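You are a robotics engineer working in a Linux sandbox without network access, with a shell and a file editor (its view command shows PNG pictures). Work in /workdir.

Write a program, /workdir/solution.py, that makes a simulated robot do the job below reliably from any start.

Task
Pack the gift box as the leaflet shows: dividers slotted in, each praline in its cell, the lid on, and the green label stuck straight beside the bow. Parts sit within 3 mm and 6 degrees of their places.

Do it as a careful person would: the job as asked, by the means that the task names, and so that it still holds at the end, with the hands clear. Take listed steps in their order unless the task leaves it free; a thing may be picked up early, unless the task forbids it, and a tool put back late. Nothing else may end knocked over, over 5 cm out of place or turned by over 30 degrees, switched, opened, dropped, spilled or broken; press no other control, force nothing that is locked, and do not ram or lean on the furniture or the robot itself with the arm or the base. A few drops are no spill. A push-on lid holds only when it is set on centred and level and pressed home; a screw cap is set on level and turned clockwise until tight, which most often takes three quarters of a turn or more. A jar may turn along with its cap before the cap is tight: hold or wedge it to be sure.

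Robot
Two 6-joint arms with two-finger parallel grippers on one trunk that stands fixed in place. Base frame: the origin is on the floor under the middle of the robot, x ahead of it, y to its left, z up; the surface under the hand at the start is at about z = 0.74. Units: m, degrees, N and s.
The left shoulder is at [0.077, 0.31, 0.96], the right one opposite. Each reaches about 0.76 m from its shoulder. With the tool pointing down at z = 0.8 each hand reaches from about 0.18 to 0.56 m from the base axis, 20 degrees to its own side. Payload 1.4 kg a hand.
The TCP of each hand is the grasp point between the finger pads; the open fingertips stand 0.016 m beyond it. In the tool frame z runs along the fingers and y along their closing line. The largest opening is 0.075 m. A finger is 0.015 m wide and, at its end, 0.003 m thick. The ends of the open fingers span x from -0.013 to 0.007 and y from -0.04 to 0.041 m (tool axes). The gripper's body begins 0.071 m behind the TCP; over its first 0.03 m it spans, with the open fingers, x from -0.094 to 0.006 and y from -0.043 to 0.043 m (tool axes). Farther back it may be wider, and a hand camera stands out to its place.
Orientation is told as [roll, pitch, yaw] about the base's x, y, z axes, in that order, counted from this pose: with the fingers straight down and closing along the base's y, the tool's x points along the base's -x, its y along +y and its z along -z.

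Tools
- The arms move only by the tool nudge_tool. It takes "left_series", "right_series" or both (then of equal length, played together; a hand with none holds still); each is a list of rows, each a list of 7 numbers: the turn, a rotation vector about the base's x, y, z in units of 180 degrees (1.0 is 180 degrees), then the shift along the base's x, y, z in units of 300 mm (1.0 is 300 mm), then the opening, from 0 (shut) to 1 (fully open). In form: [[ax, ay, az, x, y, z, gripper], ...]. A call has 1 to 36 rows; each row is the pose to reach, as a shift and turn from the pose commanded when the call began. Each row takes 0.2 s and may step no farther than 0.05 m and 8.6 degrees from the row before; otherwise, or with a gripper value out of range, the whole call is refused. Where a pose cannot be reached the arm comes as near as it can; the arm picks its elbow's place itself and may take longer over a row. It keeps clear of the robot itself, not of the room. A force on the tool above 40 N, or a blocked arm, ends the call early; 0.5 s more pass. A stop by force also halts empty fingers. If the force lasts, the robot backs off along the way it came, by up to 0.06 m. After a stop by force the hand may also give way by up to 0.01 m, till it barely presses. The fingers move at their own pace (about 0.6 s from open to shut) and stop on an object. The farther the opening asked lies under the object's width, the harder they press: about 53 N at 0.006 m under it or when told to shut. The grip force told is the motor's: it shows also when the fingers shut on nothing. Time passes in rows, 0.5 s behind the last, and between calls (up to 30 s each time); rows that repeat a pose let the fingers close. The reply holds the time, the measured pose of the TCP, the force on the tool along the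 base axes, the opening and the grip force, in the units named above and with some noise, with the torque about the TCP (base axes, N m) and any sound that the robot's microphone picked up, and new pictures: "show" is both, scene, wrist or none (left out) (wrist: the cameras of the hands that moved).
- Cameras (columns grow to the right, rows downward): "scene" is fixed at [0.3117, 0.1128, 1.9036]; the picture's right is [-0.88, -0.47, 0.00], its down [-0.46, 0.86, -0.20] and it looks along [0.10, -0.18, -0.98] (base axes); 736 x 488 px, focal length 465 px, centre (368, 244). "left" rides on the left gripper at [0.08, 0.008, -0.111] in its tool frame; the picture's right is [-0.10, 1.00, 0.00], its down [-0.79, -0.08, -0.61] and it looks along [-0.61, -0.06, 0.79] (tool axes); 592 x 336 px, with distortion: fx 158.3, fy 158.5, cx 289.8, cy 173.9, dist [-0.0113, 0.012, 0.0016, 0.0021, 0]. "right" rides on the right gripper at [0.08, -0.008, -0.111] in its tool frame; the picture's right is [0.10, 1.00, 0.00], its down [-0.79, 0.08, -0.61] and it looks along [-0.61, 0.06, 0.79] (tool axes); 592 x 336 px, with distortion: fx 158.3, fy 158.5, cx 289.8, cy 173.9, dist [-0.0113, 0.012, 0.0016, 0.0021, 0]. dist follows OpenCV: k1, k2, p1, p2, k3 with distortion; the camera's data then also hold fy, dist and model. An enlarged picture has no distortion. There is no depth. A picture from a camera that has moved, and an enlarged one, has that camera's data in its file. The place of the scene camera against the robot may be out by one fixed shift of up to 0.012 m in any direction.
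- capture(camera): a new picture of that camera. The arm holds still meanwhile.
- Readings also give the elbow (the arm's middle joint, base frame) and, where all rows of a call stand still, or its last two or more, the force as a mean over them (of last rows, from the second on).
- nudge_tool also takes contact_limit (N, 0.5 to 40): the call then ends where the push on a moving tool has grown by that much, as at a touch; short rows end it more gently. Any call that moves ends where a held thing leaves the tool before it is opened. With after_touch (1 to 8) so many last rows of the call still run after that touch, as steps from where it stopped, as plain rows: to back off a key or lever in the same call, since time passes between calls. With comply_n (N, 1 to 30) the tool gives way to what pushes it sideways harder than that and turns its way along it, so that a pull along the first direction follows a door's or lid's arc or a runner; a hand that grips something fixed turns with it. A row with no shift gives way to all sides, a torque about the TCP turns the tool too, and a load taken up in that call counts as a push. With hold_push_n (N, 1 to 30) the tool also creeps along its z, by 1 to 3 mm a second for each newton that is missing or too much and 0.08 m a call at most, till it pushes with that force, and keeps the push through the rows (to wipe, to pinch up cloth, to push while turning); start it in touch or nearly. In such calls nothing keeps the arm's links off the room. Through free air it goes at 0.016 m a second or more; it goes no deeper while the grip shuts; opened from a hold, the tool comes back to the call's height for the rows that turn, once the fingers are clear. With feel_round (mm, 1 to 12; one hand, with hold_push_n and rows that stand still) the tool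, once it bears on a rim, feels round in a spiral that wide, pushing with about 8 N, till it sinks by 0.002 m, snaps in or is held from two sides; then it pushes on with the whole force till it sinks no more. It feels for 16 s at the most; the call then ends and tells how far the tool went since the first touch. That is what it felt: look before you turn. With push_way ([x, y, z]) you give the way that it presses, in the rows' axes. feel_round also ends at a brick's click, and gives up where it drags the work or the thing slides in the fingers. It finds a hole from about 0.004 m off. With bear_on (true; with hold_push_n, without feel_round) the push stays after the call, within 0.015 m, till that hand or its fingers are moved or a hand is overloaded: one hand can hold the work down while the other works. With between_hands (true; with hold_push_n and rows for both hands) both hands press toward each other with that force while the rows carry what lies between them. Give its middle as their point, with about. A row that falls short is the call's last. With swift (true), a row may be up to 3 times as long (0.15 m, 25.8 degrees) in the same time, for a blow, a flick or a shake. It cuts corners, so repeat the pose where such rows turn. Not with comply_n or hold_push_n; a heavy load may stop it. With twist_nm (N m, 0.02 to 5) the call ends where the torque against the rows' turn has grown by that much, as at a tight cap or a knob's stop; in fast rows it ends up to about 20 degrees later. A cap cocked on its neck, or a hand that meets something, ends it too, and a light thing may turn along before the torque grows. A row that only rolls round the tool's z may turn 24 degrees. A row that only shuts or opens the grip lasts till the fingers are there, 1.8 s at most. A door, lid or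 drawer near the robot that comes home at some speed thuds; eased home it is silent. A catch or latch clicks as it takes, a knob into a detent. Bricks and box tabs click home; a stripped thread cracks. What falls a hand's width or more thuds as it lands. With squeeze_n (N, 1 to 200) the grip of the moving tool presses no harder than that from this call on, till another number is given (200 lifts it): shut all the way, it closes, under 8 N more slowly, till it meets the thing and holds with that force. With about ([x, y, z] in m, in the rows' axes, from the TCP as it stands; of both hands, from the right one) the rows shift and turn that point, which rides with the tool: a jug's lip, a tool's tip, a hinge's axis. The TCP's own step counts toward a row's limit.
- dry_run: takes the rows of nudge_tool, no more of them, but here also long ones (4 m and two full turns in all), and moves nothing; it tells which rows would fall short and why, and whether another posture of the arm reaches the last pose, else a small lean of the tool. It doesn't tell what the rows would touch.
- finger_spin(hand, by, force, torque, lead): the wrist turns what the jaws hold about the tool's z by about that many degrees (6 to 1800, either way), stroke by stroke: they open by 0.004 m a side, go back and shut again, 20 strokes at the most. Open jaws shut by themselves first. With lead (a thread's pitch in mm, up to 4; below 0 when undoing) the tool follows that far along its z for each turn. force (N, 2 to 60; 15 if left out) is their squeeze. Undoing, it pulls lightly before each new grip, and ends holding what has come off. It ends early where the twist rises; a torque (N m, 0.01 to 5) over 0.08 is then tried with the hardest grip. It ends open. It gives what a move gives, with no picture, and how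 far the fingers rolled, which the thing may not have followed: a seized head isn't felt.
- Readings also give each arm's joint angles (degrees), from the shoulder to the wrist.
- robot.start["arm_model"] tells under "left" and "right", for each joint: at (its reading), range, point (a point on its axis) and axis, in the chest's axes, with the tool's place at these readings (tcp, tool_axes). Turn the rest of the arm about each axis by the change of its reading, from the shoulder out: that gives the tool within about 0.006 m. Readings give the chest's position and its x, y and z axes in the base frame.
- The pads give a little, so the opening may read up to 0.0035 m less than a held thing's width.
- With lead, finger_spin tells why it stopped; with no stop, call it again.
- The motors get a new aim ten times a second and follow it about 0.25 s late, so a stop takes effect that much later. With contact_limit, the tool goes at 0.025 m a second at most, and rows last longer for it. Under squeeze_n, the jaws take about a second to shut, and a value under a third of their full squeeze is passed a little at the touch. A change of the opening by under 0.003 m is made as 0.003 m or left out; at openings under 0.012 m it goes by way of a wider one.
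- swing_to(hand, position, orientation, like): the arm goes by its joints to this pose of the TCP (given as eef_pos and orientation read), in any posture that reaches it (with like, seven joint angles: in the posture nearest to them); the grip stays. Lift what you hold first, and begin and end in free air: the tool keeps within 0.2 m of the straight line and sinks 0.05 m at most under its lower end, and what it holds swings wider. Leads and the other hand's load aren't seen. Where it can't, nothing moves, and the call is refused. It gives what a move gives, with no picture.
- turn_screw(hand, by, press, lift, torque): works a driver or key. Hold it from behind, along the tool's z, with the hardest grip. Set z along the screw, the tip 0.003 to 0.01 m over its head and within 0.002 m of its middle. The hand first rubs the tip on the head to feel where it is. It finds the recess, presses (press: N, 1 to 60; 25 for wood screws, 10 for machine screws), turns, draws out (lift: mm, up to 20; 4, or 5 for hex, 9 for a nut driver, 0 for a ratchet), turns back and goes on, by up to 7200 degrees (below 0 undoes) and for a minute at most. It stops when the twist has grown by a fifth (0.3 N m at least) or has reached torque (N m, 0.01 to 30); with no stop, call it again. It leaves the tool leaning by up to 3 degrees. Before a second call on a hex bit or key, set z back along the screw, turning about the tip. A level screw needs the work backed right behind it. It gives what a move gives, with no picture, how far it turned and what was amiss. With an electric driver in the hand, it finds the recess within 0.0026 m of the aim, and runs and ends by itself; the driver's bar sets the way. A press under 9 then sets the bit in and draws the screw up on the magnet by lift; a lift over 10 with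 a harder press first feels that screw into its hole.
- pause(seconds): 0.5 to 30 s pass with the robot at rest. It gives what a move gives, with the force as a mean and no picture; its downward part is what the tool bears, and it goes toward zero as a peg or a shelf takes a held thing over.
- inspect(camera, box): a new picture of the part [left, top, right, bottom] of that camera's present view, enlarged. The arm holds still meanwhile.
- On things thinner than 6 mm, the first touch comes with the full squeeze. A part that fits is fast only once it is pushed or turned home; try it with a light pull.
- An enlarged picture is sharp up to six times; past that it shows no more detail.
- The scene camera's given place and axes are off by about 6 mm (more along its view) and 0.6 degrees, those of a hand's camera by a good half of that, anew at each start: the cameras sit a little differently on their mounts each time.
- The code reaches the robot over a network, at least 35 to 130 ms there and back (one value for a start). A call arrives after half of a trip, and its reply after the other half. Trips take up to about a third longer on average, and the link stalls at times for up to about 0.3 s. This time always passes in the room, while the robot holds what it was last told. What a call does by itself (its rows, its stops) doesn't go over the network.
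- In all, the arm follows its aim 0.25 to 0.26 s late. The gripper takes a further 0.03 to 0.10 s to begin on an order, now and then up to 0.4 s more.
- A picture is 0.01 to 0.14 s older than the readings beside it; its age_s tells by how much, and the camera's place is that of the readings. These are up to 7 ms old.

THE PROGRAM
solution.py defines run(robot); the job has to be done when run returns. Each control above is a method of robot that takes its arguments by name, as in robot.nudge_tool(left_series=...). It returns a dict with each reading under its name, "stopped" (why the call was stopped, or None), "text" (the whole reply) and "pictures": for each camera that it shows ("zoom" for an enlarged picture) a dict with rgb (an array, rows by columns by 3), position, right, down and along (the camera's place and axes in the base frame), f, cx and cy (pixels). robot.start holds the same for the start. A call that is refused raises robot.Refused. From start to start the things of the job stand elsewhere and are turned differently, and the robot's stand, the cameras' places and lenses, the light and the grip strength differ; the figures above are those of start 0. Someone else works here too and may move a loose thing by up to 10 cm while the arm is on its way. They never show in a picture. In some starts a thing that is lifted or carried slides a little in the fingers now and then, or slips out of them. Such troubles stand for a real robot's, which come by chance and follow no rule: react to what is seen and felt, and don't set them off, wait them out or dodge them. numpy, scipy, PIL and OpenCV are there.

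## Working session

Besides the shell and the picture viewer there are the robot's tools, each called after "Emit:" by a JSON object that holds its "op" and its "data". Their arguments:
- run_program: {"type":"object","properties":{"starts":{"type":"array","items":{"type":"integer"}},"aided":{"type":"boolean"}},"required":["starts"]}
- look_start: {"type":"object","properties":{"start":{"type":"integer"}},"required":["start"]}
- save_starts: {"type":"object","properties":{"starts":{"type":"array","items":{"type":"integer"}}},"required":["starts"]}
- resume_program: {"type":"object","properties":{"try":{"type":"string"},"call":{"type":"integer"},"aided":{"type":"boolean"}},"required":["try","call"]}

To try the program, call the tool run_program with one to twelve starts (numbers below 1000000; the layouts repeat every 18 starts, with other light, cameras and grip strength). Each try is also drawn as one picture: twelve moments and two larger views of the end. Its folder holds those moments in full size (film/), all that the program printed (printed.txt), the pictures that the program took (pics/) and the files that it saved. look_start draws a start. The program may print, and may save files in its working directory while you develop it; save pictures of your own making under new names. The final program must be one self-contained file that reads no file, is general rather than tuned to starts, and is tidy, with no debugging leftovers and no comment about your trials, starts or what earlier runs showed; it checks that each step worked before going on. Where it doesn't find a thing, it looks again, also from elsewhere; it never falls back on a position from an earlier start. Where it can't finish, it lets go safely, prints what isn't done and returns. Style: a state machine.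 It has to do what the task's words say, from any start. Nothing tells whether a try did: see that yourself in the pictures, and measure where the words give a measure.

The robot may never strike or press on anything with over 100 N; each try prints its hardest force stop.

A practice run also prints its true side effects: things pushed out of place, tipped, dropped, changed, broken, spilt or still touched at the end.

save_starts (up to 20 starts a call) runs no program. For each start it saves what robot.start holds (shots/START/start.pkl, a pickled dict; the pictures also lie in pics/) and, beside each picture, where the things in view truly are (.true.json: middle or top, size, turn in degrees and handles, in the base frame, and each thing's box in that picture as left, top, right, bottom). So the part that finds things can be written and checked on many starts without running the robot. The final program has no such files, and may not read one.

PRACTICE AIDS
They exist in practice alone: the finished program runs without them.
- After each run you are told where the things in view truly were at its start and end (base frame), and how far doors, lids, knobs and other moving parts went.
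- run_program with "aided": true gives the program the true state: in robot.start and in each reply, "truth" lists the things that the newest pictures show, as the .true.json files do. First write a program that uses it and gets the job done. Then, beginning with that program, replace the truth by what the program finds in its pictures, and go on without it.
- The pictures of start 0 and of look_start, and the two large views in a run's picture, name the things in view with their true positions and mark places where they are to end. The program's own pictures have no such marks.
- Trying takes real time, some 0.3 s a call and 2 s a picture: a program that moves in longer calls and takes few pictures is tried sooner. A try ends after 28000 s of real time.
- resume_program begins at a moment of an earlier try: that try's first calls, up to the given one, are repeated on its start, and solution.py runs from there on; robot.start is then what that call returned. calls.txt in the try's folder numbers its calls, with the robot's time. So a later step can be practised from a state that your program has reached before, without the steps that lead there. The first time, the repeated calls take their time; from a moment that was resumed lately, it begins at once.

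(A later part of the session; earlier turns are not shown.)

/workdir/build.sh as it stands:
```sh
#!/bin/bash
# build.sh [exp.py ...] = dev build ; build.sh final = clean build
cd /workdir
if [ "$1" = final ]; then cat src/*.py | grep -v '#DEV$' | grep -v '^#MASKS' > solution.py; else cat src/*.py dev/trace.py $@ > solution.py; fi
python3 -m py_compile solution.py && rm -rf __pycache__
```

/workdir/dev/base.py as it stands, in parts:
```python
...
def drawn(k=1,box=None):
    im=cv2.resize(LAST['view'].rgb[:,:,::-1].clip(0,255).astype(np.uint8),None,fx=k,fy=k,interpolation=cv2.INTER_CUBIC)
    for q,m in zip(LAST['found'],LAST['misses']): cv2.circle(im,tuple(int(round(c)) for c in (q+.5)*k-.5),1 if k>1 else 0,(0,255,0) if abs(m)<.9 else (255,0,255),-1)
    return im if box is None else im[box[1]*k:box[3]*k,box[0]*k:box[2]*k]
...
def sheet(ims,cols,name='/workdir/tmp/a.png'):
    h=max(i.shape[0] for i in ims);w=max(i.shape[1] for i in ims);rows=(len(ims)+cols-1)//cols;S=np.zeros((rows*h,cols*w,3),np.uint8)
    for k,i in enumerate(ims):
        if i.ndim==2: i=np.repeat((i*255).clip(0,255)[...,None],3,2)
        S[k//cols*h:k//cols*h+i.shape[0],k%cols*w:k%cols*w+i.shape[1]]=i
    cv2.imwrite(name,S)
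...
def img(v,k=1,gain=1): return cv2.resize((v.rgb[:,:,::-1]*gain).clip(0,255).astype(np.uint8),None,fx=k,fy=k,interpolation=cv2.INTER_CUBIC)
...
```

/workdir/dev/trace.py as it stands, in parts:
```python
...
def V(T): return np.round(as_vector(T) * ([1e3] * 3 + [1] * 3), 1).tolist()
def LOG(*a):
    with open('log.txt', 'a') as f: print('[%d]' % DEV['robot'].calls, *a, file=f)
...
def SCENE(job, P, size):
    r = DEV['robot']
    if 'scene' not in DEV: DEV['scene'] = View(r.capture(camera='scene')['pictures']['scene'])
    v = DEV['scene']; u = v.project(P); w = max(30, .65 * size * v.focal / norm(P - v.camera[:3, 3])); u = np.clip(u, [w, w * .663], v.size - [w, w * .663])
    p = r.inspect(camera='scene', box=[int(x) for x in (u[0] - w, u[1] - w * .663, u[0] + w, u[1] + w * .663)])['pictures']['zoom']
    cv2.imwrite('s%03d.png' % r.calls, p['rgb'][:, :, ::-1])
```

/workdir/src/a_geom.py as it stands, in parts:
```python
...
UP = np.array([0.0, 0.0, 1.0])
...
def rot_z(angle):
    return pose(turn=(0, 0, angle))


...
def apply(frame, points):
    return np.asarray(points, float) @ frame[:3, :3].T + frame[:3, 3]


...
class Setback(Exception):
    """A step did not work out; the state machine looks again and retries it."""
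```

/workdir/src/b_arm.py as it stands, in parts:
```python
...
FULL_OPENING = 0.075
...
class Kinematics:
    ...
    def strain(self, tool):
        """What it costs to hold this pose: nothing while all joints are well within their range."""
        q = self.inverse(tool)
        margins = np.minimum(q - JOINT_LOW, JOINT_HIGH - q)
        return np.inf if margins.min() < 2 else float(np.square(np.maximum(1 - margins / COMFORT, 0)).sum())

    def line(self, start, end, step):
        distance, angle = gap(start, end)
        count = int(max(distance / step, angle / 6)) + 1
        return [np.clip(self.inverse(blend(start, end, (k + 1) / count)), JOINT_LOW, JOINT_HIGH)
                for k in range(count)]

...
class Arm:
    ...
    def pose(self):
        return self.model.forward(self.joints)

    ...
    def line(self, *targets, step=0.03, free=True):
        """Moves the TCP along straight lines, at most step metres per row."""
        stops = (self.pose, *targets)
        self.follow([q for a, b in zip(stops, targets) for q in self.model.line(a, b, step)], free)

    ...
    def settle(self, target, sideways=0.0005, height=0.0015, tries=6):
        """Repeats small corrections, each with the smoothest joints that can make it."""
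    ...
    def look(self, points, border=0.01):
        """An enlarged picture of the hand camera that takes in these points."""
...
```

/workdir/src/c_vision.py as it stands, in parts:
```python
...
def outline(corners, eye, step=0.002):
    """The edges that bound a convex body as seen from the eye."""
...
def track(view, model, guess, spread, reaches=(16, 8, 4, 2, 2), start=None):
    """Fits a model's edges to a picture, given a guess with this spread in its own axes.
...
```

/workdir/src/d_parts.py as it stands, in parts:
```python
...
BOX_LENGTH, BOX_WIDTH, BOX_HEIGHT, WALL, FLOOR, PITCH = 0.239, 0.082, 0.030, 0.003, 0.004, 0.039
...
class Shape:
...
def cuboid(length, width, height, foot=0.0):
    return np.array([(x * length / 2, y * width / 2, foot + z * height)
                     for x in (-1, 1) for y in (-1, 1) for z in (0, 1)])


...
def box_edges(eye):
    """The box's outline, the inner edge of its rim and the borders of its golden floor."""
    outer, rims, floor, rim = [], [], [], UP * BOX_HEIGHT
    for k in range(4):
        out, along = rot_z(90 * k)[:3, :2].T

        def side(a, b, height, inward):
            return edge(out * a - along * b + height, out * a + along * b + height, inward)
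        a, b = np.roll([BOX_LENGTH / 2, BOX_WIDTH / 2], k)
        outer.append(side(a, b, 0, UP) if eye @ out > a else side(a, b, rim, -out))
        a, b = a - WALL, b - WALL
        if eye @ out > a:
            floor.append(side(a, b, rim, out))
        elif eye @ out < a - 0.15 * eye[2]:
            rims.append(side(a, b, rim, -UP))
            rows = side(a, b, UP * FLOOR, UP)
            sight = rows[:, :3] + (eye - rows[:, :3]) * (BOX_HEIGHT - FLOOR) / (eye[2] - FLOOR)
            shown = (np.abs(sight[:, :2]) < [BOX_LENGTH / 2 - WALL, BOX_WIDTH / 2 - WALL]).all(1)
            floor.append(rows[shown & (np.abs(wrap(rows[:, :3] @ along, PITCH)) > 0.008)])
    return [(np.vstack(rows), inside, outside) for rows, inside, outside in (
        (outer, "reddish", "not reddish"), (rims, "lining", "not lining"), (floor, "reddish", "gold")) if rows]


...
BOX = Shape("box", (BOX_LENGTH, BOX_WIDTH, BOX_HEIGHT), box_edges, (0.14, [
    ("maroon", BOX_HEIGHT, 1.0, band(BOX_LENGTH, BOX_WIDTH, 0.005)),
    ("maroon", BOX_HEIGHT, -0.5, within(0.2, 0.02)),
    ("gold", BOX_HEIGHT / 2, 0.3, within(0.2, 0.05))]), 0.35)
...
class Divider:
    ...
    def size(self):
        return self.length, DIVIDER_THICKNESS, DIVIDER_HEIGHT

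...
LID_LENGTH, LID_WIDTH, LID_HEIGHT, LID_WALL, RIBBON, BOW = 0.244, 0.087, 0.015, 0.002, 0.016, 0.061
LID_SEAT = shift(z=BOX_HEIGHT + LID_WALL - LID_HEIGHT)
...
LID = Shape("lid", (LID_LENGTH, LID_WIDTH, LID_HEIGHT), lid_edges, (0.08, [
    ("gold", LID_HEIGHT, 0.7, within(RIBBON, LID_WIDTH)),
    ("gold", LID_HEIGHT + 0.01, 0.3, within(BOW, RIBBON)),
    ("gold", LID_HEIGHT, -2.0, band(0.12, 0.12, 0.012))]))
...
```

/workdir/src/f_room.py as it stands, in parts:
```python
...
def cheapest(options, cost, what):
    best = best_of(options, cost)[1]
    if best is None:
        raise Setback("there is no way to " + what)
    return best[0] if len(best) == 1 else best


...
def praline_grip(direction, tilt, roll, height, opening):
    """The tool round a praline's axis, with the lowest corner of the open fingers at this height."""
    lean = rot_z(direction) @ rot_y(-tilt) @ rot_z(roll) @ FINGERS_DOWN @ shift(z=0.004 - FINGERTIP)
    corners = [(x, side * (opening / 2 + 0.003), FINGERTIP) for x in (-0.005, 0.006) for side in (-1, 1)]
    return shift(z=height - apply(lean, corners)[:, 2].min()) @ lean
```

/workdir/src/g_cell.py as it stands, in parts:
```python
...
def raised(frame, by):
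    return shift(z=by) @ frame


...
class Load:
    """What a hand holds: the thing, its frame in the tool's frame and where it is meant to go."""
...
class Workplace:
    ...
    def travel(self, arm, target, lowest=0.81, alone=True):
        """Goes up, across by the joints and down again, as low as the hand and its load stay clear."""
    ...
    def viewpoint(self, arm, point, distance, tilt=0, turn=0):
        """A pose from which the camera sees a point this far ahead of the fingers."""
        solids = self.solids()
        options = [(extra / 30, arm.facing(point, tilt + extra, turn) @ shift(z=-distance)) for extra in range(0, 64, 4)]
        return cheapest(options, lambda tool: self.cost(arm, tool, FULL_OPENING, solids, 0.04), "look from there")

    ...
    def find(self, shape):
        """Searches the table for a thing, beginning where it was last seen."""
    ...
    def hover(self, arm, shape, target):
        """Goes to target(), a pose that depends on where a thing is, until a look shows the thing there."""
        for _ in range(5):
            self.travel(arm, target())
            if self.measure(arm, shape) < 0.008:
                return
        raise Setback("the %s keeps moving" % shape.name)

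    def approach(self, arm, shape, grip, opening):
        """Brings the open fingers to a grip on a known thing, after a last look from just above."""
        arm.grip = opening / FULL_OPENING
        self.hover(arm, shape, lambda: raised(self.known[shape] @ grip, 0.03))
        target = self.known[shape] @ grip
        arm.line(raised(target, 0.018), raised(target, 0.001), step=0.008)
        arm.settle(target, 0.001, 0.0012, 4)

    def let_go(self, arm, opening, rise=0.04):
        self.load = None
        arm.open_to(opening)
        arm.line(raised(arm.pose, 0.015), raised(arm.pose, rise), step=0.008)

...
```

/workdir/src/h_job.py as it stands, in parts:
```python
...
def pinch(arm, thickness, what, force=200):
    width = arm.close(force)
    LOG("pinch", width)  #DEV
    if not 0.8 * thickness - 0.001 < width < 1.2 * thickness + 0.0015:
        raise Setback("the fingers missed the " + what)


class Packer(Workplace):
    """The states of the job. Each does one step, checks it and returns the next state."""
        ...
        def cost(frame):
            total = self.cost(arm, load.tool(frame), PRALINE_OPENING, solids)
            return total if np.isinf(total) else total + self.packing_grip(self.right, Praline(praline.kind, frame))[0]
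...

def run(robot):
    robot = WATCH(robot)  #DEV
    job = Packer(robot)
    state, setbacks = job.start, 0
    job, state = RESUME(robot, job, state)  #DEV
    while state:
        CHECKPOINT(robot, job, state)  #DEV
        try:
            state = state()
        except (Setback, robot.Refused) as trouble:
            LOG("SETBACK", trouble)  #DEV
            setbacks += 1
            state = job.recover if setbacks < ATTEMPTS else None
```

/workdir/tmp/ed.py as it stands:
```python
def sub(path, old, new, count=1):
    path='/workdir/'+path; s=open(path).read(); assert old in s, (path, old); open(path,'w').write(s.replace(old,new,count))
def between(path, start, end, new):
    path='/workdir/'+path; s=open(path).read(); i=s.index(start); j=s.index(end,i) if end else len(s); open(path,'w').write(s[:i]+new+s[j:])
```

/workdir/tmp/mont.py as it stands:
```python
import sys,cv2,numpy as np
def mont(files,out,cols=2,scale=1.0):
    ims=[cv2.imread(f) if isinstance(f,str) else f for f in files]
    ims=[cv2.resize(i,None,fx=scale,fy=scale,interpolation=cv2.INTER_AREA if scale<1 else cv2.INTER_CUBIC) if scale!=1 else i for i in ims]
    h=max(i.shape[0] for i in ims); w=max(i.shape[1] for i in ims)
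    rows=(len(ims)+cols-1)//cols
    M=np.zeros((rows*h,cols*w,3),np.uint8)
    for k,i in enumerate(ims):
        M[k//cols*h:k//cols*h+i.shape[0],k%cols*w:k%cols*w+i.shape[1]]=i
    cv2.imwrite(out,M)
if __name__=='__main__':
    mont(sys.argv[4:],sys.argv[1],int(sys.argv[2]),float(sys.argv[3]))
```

View /workdir/tmp/a.png

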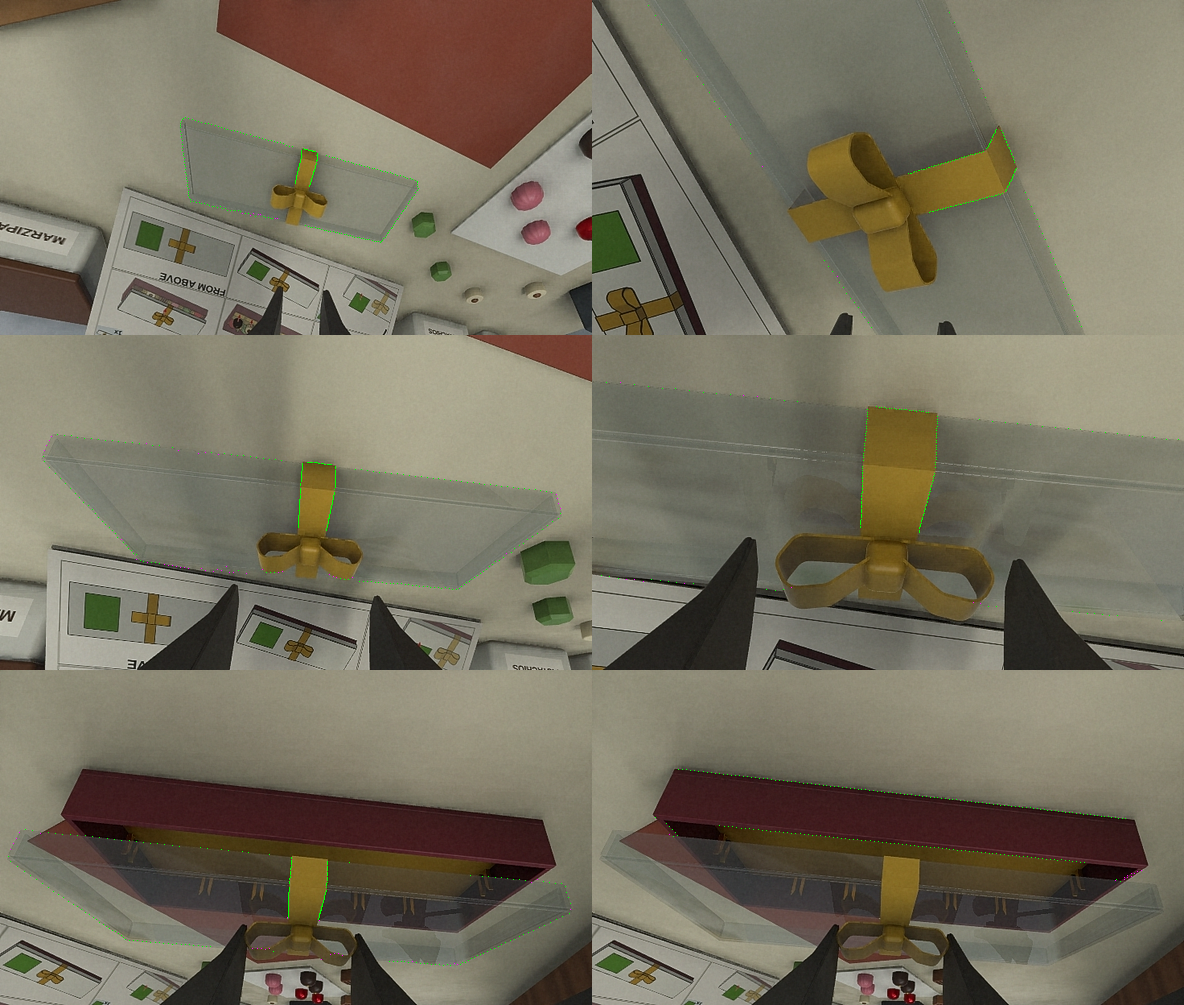

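```bash
cd /workdir; cat > tmp/e.py <<'E'
exec(open('/workdir/tmp/ed.py').read())
sub('src/d_parts.py','''    outer, rims, floor, rim = [], [], [], UP * BOX_HEIGHT''','''    outer, rims, floor, rim = [outline(BOX.corners, eye)], [], [], UP * BOX_HEIGHT''')
sub('src/d_parts.py','''        a, b = np.roll([BOX_LENGTH / 2, BOX_WIDTH / 2], k)
        outer.append(side(a, b, 0, UP) if eye @ out > a else side(a, b, rim, -out))
        a, b = a - WALL, b - WALL
''','''        a, b = np.roll([BOX_LENGTH / 2 - WALL, BOX_WIDTH / 2 - WALL], k)
''')
sub('src/h_job.py','''

def run(robot):''','''
    # ------------------------------------------------------------------------ lid

    def take_lid(self):
        """Takes the lid by the ends of its bow, in a way that also suits the box."""
        arm, lid, solids = self.right, self.find(LID), self.solids(LID)
        grips = [(tilt / 40, praline_grip(direction, tilt, 0, LID_HEIGHT + 0.002, FULL_OPENING), rot_z(flip) @ LID_SEAT)
                 for direction, tilt, flip in product((-90, 90), range(9, 56, 3), (0, 180))]
        grip, seat = cheapest(grips, lambda grip, seat: self.cost(arm, lid @ grip, FULL_OPENING, solids)
                              + arm.model.strain(self.known[BOX] @ seat @ grip), "take the lid")
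        LOG("lid grip", V(grip))  #DEV
        self.approach(arm, LID, grip, FULL_OPENING)
        pinch(arm, BOW, "bow", 25)
        self.load = Load(arm, LID, inv(arm.pose) @ self.known[LID], seat)
        arm.line(raised(arm.pose, 0.02), step=0.004, free=False)
        return self.set_lid

    def set_lid(self):
        """Hooks a far corner of the lid over the box, draws the box into line with it and lowers the rest."""
        arm, load = self.right, self.load
        ways = -np.sign(apply(inv(load.held), arm.mount[:3, 3])[1]) * np.ones(2)
        corner = np.r_[ways * (np.array(LID.size[:2]) / 2 - LID_WALL), 0]

        def tool(draw, depth, rises=(0, 0)):
            """Millimetres: how far the corner is drawn in and lies under the rim, and the other corners over it."""
            place = np.r_[ways * (np.array(BOX.size[:2]) / 2 - draw / 1e3), BOX_HEIGHT - LID_SEAT[2, 3] - depth / 1e3]
            slopes = np.degrees(np.array(rises) / 2e3 / corner[:2])
            return load.tool(self.known[BOX] @ load.goal @ pose(place, (-slopes[1], slopes[0], 0)) @ pose(-corner))
        self.hover(arm, BOX, lambda: tool(-5, -70, (12, 12)))
        fit = track(arm.look(apply(load.pose, LID.corners), 0.015), lid_edges, load.pose, (0.002, 0.006, 0.006, 6, 1, 1))
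        LOG("lid in hand %.2f" % fit.share, V(inv(load.pose) @ fit.pose))  #DEV
        if fit.share < LID.share:
            raise Setback("the lid is not seen clearly in the fingers")
        load.held = inv(arm.pose) @ fit.pose
        arm.line(tool(-5, -6, (12, 12)), step=0.01)
        arm.settle(tool(-5, -4, (12, 12)), 0.001, tries=3)
        LIDLOOK(self)  #DEV
        arm.line(tool(-5, 8, (12, 12)), tool(2, 8, (12, 12)), step=0.002, free=False)
        LIDLOOK(self)  #DEV
        arm.line(tool(4, 7, (0, 12)), step=0.001, free=False)
        LIDLOOK(self)  #DEV
        arm.line(tool(6, 6), step=0.001, free=False)
        LIDLOOK(self)  #DEV
        for depth in (13, 20, 28, 36):
            arm.line(tool(5, depth), step=0.002, free=False)
            LIDLOOK(self)  #DEV
        arm.line(tool(5, 13), step=0.002, free=False)
        LIDLOOK(self)  #DEV
        arm.line(tool(5, -7), step=0.002, free=False)
        LIDLOOK(self)  #DEV
        arm.line(tool(5, 15), step=0.002, free=False)
        self.known[LID] = load.pose
        self.let_go(arm, FULL_OPENING)
        LIDLOOK(self)  #DEV
        for turn in (0, 50):
            self.travel(arm, self.viewpoint(arm, self.known[LID][:3, 3], 0.1, 0, turn))
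            arm.look(apply(self.known[LID], LID.corners), .03)
        return None


def run(robot):''')
E
python3 tmp/e.py; cat > dev/e11.py <<'E'
def LIDLOOK(self):
    arm = self.right
    if self.load: LOG('lid rel', V(inv(self.known[BOX] @ self.load.goal) @ self.load.pose), arm.readings['right_ft_force'], arm.opening)
    arm.look(apply(self.known[BOX], cuboid(.25, .09, .05)), .01)
    SCENE(self, self.known[BOX][:3, 3] + UP * .02, .22)
Packer.choose = lambda self: self.take_lid
E
./build.sh dev/e11.py
```

```text
(no output)
```

Emit:
{"op": "resume_program", "data": {"try": "018_start8", "call": 59}}

```text
start 8: the program ran to its end; ended at 255 s after 58 calls; force stops 0; side effects: none; picture: runs/024_start8/film.png
truly, at the start (base frame, m): praline box middle [0.39, -0.141, 0.756], turned 58.0 degrees; long divider middle [0.587, -0.408, 0.752], turned -60.0 degrees; short divider middle [0.464, -0.364, 0.752], turned 30.0 degrees; short divider middle [0.49, -0.407, 0.752], turned 30.0 degrees; short divider middle [0.515, -0.45, 0.752], turned 30.0 degrees; short divider middle [0.54, -0.493, 0.752], turned 30.0 degrees; short divider middle [0.566, -0.536, 0.752], turned 30.0 degrees; dark dome praline middle [0.488, 0.151, 0.756], turned -90.0 degrees; dark dome praline middle [0.478, 0.096, 0.756], turned -87.0 degrees; white nut praline middle [0.666, 0.287, 0.749], turned 34.0 degrees; white nut praline middle [0.72, 0.213, 0.749], turned 92.0 degrees; square milk praline middle [0.466, 0.283, 0.755], turned -40.0 degrees; square milk praline middle [0.41, 0.111, 0.75], turned -170.0 degrees; pink fluted praline middle [0.577, 0.156, 0.756], turned 22.0 degrees; pink fluted praline middle [0.545, 0.094, 0.756], turned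 -90.0 degrees; green pistachio praline middle [0.692, 0.114, 0.75], turned 154.0 degrees
truly, at the end (base frame, m): praline box middle [0.35, -0.162, 0.756], turned -29.0 degrees; long divider middle [0.587, -0.408, 0.752], turned -60.0 degrees; short divider middle [0.464, -0.364, 0.752], turned 30.0 degrees; short divider middle [0.49, -0.407, 0.752], turned 30.0 degrees; short divider middle [0.515, -0.45, 0.752], turned 30.0 degrees; short divider middle [0.54, -0.493, 0.752], turned 30.0 degrees; short divider middle [0.566, -0.536, 0.752], turned 30.0 degrees; dark dome praline middle [0.488, 0.151, 0.756], turned -90.0 degrees; dark dome praline middle [0.478, 0.096, 0.756], turned -87.0 degrees; white nut praline middle [0.72, 0.213, 0.749], turned 92.0 degrees; square milk praline middle [0.466, 0.283, 0.755], turned -40.0 degrees; square milk praline middle [0.41, 0.111, 0.75], turned -170.0 degrees; pink fluted praline middle [0.545, 0.094, 0.756], turned -90.0 degrees; green pistachio praline middle [0.692, 0.114, 0.75], turned 154.0 degrees; green pistachio praline middle [0.627, 0.025, 0.75], turned -163.0 degrees; red cherry praline middle [0.529, 0.26, 0.756], turned -121.0 degrees
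```

```bash
cd /workdir; cat runs/024_start8/log.txt; python3 tmp/mont.py tmp/b.png 3 .7 runs/024_start8/s*.png
```

```text
[59] STATE <lambda> 167.8 0
[59] STATE take_lid 167.8 0
[62] recognise lid 0.91 0.97 [644.6, -135.4, 736.9, -0.2, 0.5, -83.1]
[62] lid grip [-0.0, -6.5, 33.7, -108.5, 108.5, 32.2]
[64] measure lid 0.88 [642.8, -133.3, 737.0, -0.2, 0.6, -82.7]
[65]   settle [-0.49  1.12 -3.16] [0.03 0.31 0.22]
[66]   settle [-3.01  0.22 -3.6 ] [-0.12  0.9   0.26]
[67]   settle [-2.8   0.51 -3.5 ] [-0.19  0.78  0.11]
[68]   settle [-0.76  1.03 -1.66] [0.03 0.31 0.12]
[70] pinch 0.0608
[71] STATE set_lid 200.4 28
[73] measure box 0.62 [353.8, -157.1, 740.3, 0.9, -0.9, 150.8]
[74] lid in hand 0.92 [1.0, -0.9, -0.1, -0.1, 0.0, -0.0]
[75]   settle [4.07 1.78 2.32] [ 0.55 -1.01  0.17]
[76]   settle [0.85 0.66 1.63] [ 0.01 -0.17  0.1 ]
[77]   settle [0.65 0.85 1.63] [ 0.01 -0.17  0.1 ]
[78] lid rel [4.6, 4.8, 28.0, -8.3, 2.9, -0.0] [-0.1, -0.6, -0.6] 0.0608
[82] lid rel [-1.3, 0.4, 17.6, -8.1, 2.6, 0.1] [1.4, 0.8, 0.1] 0.0608
[85] lid rel [-2.1, -2.8, 13.7, -8.2, -0.4, 0.1] [0.1, 0.3, -0.3] 0.0608
[88] lid rel [-4.2, -5.2, 8.9, 0.0, -0.6, 0.1] [-0.5, 0.2, 0.7] 0.0608
[91] lid rel [-4.9, -4.8, 0.9, -0.2, -0.0, -0.1] [-1.0, -0.8, 2.9] 0.0608
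[94] lid rel [-5.3, -2.2, -0.1, 0.5, 0.1, 0.2] [-2.9, -2.1, 9.6] 0.0608
[97] lid rel [-4.9, -0.5, -1.3, 1.3, 0.6, 0.1] [-4.9, -3.5, 14.9] 0.0608
[100] lid rel [-3.6, 3.3, -3.2, 2.4, 0.5, -0.1] [-8.7, -5.1, 21.4] 0.0608
[103] lid rel [-4.7, -2.3, 1.9, 0.9, -0.2, 0.3] [-0.1, 0.2, 0.6] 0.0608
[106] lid rel [-8.1, -7.5, 19.2, -0.4, 0.3, 0.1] [0.8, -0.2, 0.3] 0.0608
```

View /workdir/tmp/b.png

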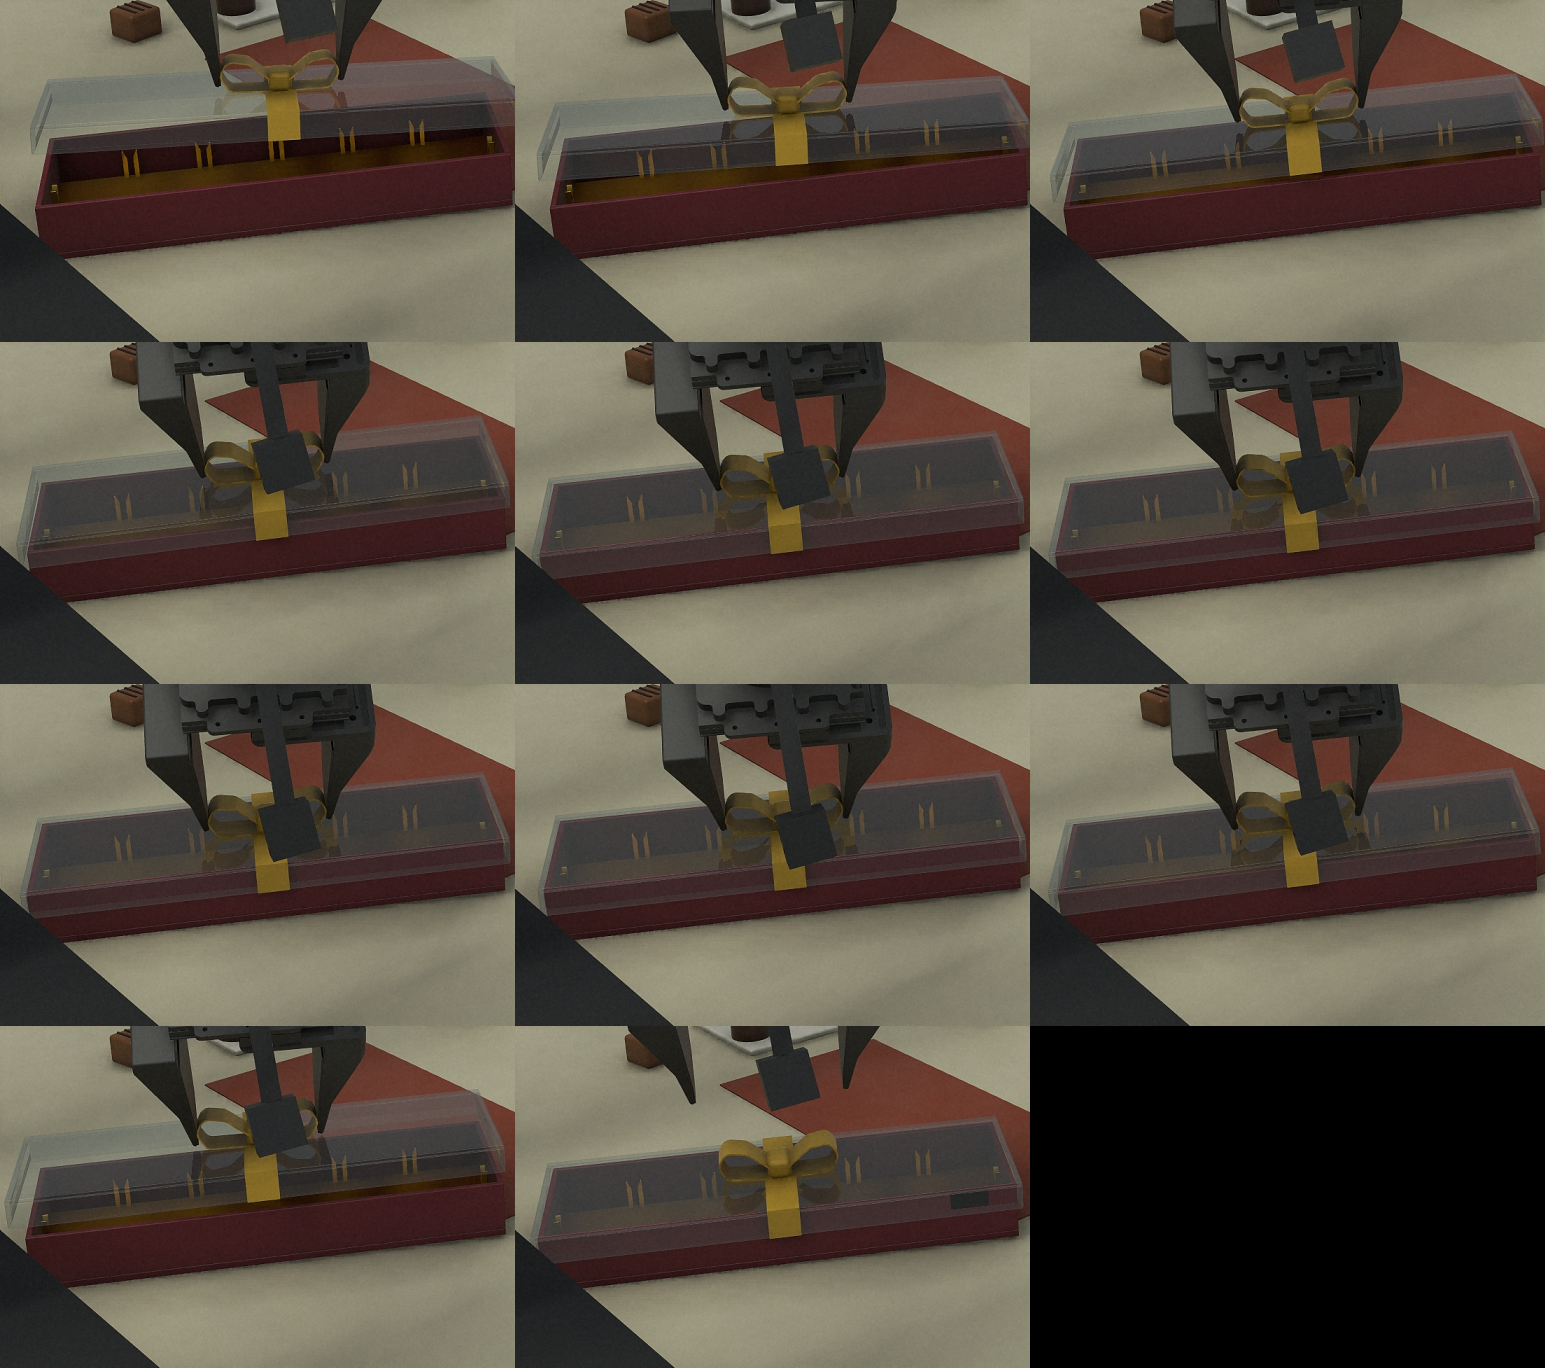

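```bash
cd /workdir; ls runs/024_start8/v*; cat > tmp/x.py <<'E'
exec(open('/workdir/dev/base.py').read())
ims=[]
ks=[int(f[-7:-4]) for f in sorted(glob.glob('runs/024_start8/v*.pkl'))]
g=pose((.349,-.161,.74),UP*150.8)
for k in ks[-3:]:
    v=load('024',k)
    f=track(v,LID.edges,g@LID_SEAT,[.005]*3+[1.5]*3,(16,8,4,2,2)); ims.append(drawn())
    b=track(v,BOX.edges,g,[.005]*3+[1.5]*3,(16,8,4,2,2)); ims.append(drawn())
    print(k,V(f.pose),'%.2f'%f.share,V(b.pose),'%.2f'%b.share,V(inv(b.pose)@f.pose))
sheet(ims,2)
cv2.imwrite('tmp/b.png',img(load('024',ks[-2]),3,1.5))
E
python3 tmp/x.py
```

```text
runs/024_start8/v062.pkl
runs/024_start8/v064.pkl
runs/024_start8/v073.pkl
runs/024_start8/v074.pkl
runs/024_start8/v079.pkl
runs/024_start8/v080.pkl
runs/024_start8/v083.pkl
runs/024_start8/v086.pkl
runs/024_start8/v089.pkl
runs/024_start8/v092.pkl
runs/024_start8/v095.pkl
runs/024_start8/v098.pkl
runs/024_start8/v101.pkl
runs/024_start8/v104.pkl
runs/024_start8/v107.pkl
runs/024_start8/v112.pkl
runs/024_start8/v115.pkl
runs/024_start8/v117.pkl
112 [346.9, -158.2, 755.9, 1.0, 2.6, 150.3] 0.86 [346.3, -158.2, 740.9, 0.8, -0.1, 150.6] 0.19 [-0.4, -0.3, 15.0, 2.0, 0.4, -0.3]
115 [349.0, -158.3, 754.2, -1.1, 0.6, 150.5] 0.73 [348.7, -156.7, 741.5, -0.0, 0.7, 150.8] 0.09 [-1.1, 1.4, 12.7, -0.3, 0.8, -0.3]
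117 [347.9, -159.4, 755.5, -1.8, -0.6, 149.7] 0.69 [349.2, -156.5, 739.8, -0.0, -0.2, 150.8] 0.12 [-0.3, 3.2, 15.7, -0.6, 1.2, -1.0]
```

View /workdir/tmp/a.png

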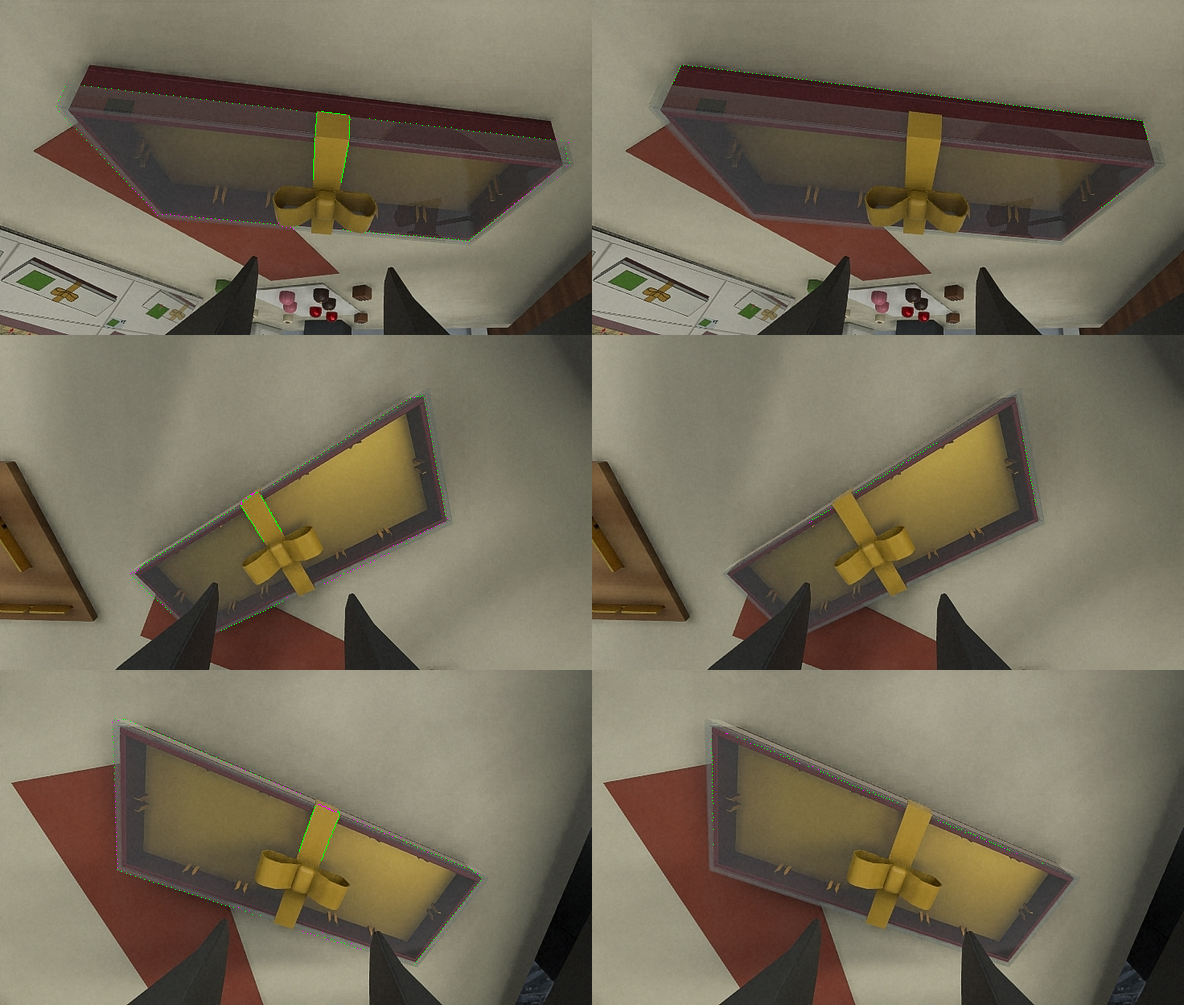

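View /workdir/tmp/b.png

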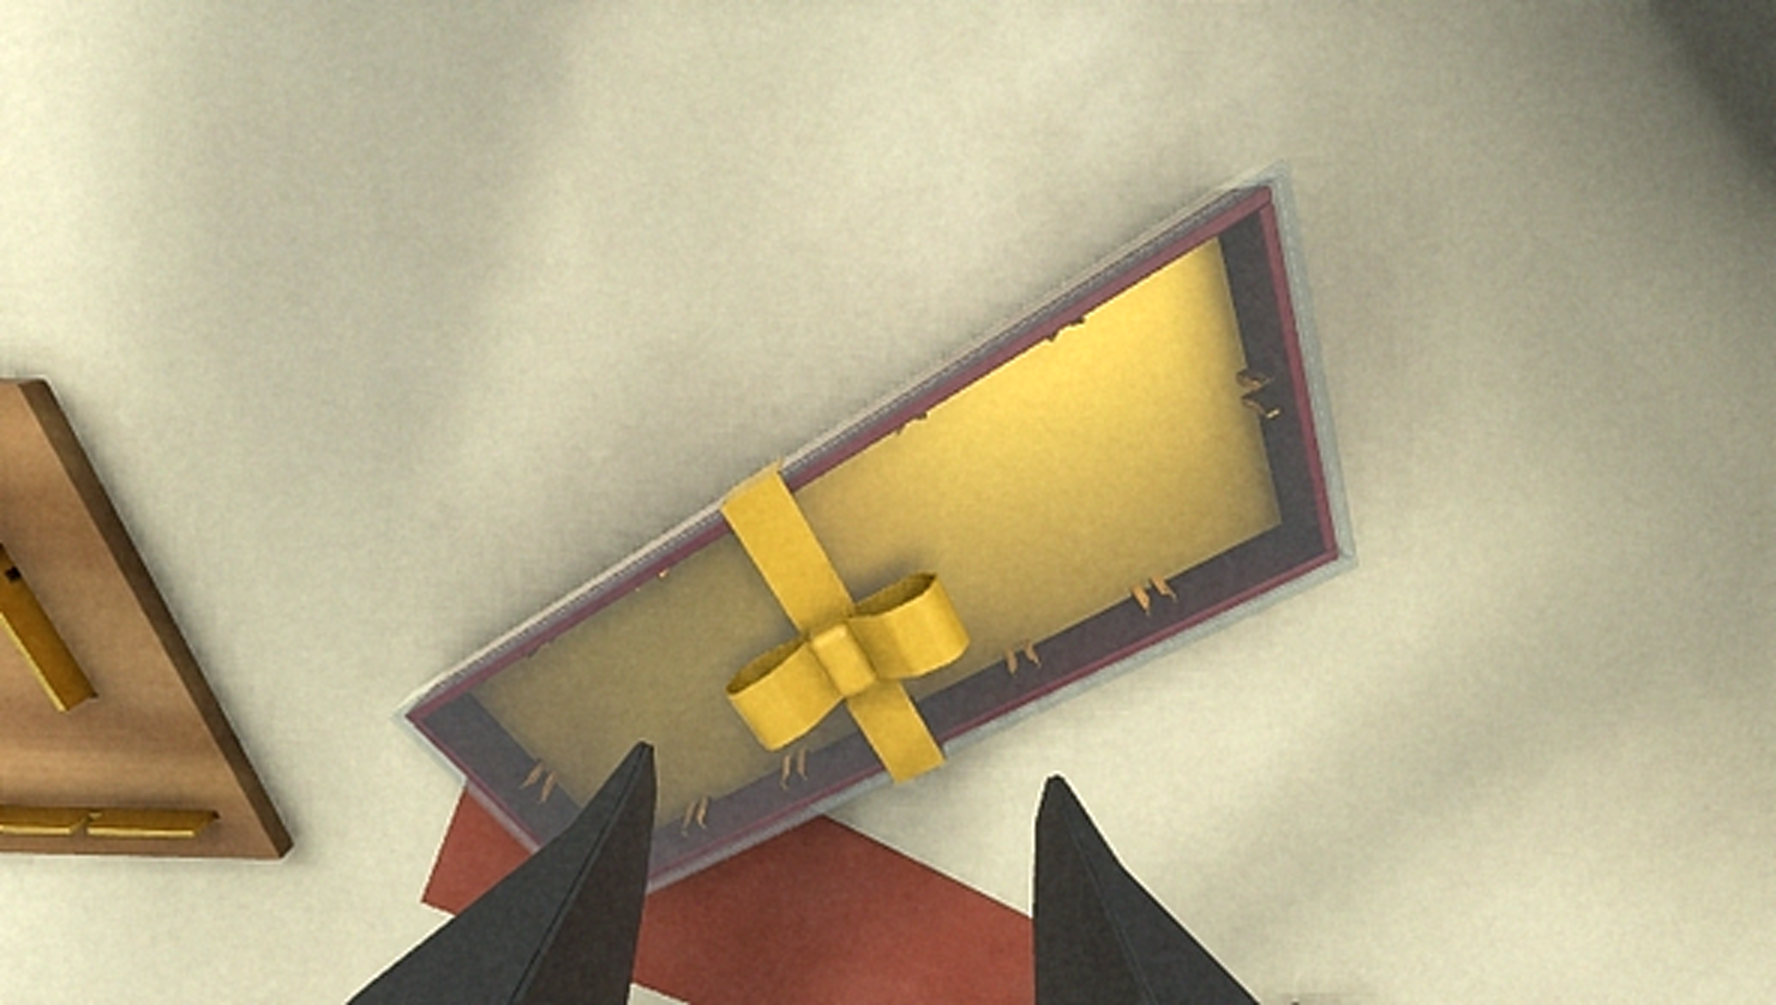

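```bash
cd /workdir
ls dev runs/014* runs/016*; sed -n '/^def run/,$p' runs/016*/solution.py | tail -60; cat runs/016*/printed.txt | cut -c1-250 | tail -30
```

```text
dev:
base.py
c1.py
c2.py
c3.py
c4.py
c5.py
c6.py
c7.py
col.py
e1.py
e10.py
e11.py
e2.py
e3.py
e4.py
e5.py
e6.py
e7.py
e8.py
e9.py
f1.py
f2.py
g1.py
kin.py
l1.py
m1.py
mk.sh
p1.py
p2.py
p3.py
pre.py
resume.txt
sv.py
t1.py
t2.py
t3.py
t4.py
t5.py
trace.py
vis0.py
vis1.py
xlib.py

runs/014_start8:
calls.txt
ck.pkl
ck2.pkl
film
film.png
lab.pkl
pics
printed.txt
s0.png
s1.png
s2.png
s3.png
s4.png
solution.py
t001_001.jpg
t002_002.jpg
t003_003.jpg
t004_004.jpg
t005_005.jpg
t006_006.jpg
t007_007.jpg
t009_008.jpg
t010_009.jpg
t011_010.jpg
t012_011.jpg
t013_012.jpg
t014_013.jpg
t017_014.jpg
t018_015.jpg
t019_016.jpg
v000.pkl
v001.pkl
v002.pkl
v003.pkl
v004.pkl
v005.pkl
v006.pkl
v007.pkl
v008.pkl
v009.pkl
v010.pkl
v011.pkl
v012.pkl
v013.pkl
v014.pkl
v015.pkl
v016.pkl
v017.pkl
v018.pkl
v019.pkl
v020.pkl
w4.png

runs/016_start8:
calls.txt
film
film.png
pics
printed.txt
r0.png
r1.png
r2.png
r3.png
r4.png
r5.png
r6.png
s0.png
s1.png
s2.png
s3.png
s4.png
s5.png
s6.png
solution.py
v000.pkl
v001.pkl
v002.pkl
v003.pkl
v004.pkl
v005.pkl
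v006.pkl
v007.pkl
def run(robot):
    rd, L, R = restore(robot, '/workdir/runs/014_start8/ck2.pkl'); SC.append(View(robot.capture(camera='scene')['pictures']['scene']))
    P = np.array([.30, .0, TABLE]); pitch = 25
    def tool(h, back=0, p=pitch):
        t = rot_z(-90) @ rot_y(-(90 - p)) @ rot_z(90) @ FINGERS_DOWN
        return at(P + (0, back, h) - t[:3, 2] * .016, t)
    LOG(L.model.inverse(tool(.003)), apply(tool(.003), (.088, 0, -.121)))
    L.line(shift(z=.05) @ L.pose); L.line(tool(.15), step=.03); L.line(tool(.04)); L.settle(tool(.04))
    R.line(R.facing((.31, -.08, .86), 25, 30), step=.04)
    def pics(n):
        LOG(n, rd['left_ft_force'], V(L.pose)[:3]); scene(robot, 's%d' % n, P + (0, -.015, .01), 45); shot(R, 'r%d' % n, P + (0, -.015, .005), .04)
    pics(0)
    L.line(tool(.015), step=.003); pics(1)
    L.line(tool(.004), step=.003); pics(2)
    L.grip = .012 / FULL_OPENING; L.line(tool(.009), step=.002); pics(3)
    L.line(tool(.009, .008), step=.002); pics(4)
    L.line(tool(.009, .02), step=.002); pics(5)
    L.line(tool(.02, .04), step=.004); pics(6)
[0] [ 26.95  54.7  134.96 -53.84  36.11  50.26] [0.21 0.12 0.8 ]
[0] 0 [0.3, -0.8, -0.9] [300.5, 14.4, 786.4]
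[1] 1 [-0.8, -0.7, -0.2] [300.4, 14.2, 762.7]
[2] 2 [0.3, 1.8, 3.6] [301.1, 13.1, 756.8]
[3] 3 [-0.3, 1.3, 1.9] [301.1, 13.0, 761.5]
[4] 4 [0.0, -0.3, 1.2] [299.8, 19.8, 761.5]
[5] 5 [-1.0, -1.1, 1.2] [299.0, 32.1, 761.8]
[6] 6 [-0.1, -0.4, -1.4] [296.7, 56.0, 763.4]
```

```bash
cd /workdir; python3 tmp/mont.py tmp/b.png 4 .62 runs/016_start8/s{0,1,2,3}.png runs/016_start8/r{0,1,2,3}.png runs/016_start8/s{4,5,6}.png runs/016_start8/r6.png runs/014_start8/s{0,1,2,4}.png; sed -n '/^def run/,$p' runs/014*/solution.py | tail -32 | cut -c1-260
```

```text
def run(robot):
    rd, L, R, box = prelude(robot); SC.append(View(robot.start['pictures']['scene']))
    L.line(at((.42, .34, 1.0), rot_y(-15) @ FINGERS_DOWN), step=.045)
    v = wide(L); sc, lab = search([v], LABEL_PATTERN, (.35, .7, .2, .55), np.arange(-60, 61, 5))[0]; lab = shift(z=DISPENSER_TOP - TABLE) @ lab
    for tilt, d in ((15, .08), (35, .05)):
        L.line(viewpoint(L, lab[:3, 3], tilt, 0, (0.02, 0, d)), step=.045); v = L.look(apply(lab, LABEL_CORNERS), .025)
        f = track(v, label_edges, lab, [.01] * 3 + [1, 1, 5], (40, 20, 10, 4, 2)); LOG('label %.2f' % f.share, V(f.pose)); lab = f.pose
    lab = pose(lab[:3, 3], UP * yaw_of(lab))
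    G = pinch(lab, .012, 12, 90); LOG(L.model.inverse(G))
    L.line(shift(z=.06) @ G @ shift(z=-.04), step=.03); L.open_to(.03); L.line(G @ shift(z=-.03))
    v = L.look(apply(lab, LABEL_CORNERS), .025); f = track(v, label_edges, lab, [.004] * 3 + [.7, .7, 1], (20, 10, 4, 2)); LOG('label %.2f' % f.share, V(f.pose))
    L.settle(G @ shift(z=-.03)); L.line(G, step=.005); L.settle(G); scene(robot, 's0', lab[:3, 3])
    dump(robot, 'ck.pkl', L, R); pickle.dump((lab, G), open('lab.pkl', 'wb')); robot.pause(seconds=.5)
    L.open_to(0); LOG(rd['text'][:400]); scene(robot, 's1', lab[:3, 3])
    L.line(shift(z=.012) @ G, step=.003); LOG(rd['left_ft_force']); scene(robot, 's2', lab[:3, 3])
    L.line(shift(z=.03) @ G, step=.003); LOG(rd['left_ft_force']); scene(robot, 's3', lab[:3, 3])
    L.line(shift(z=.06) @ G, step=.005); LOG(rd['left_ft_force']); scene(robot, 's4', lab[:3, 3] + UP * .04); shot(L, 'w4', apply(L.pose, (0, 0, .03)))
    dump(robot, 'ck2.pkl', L, R)
```

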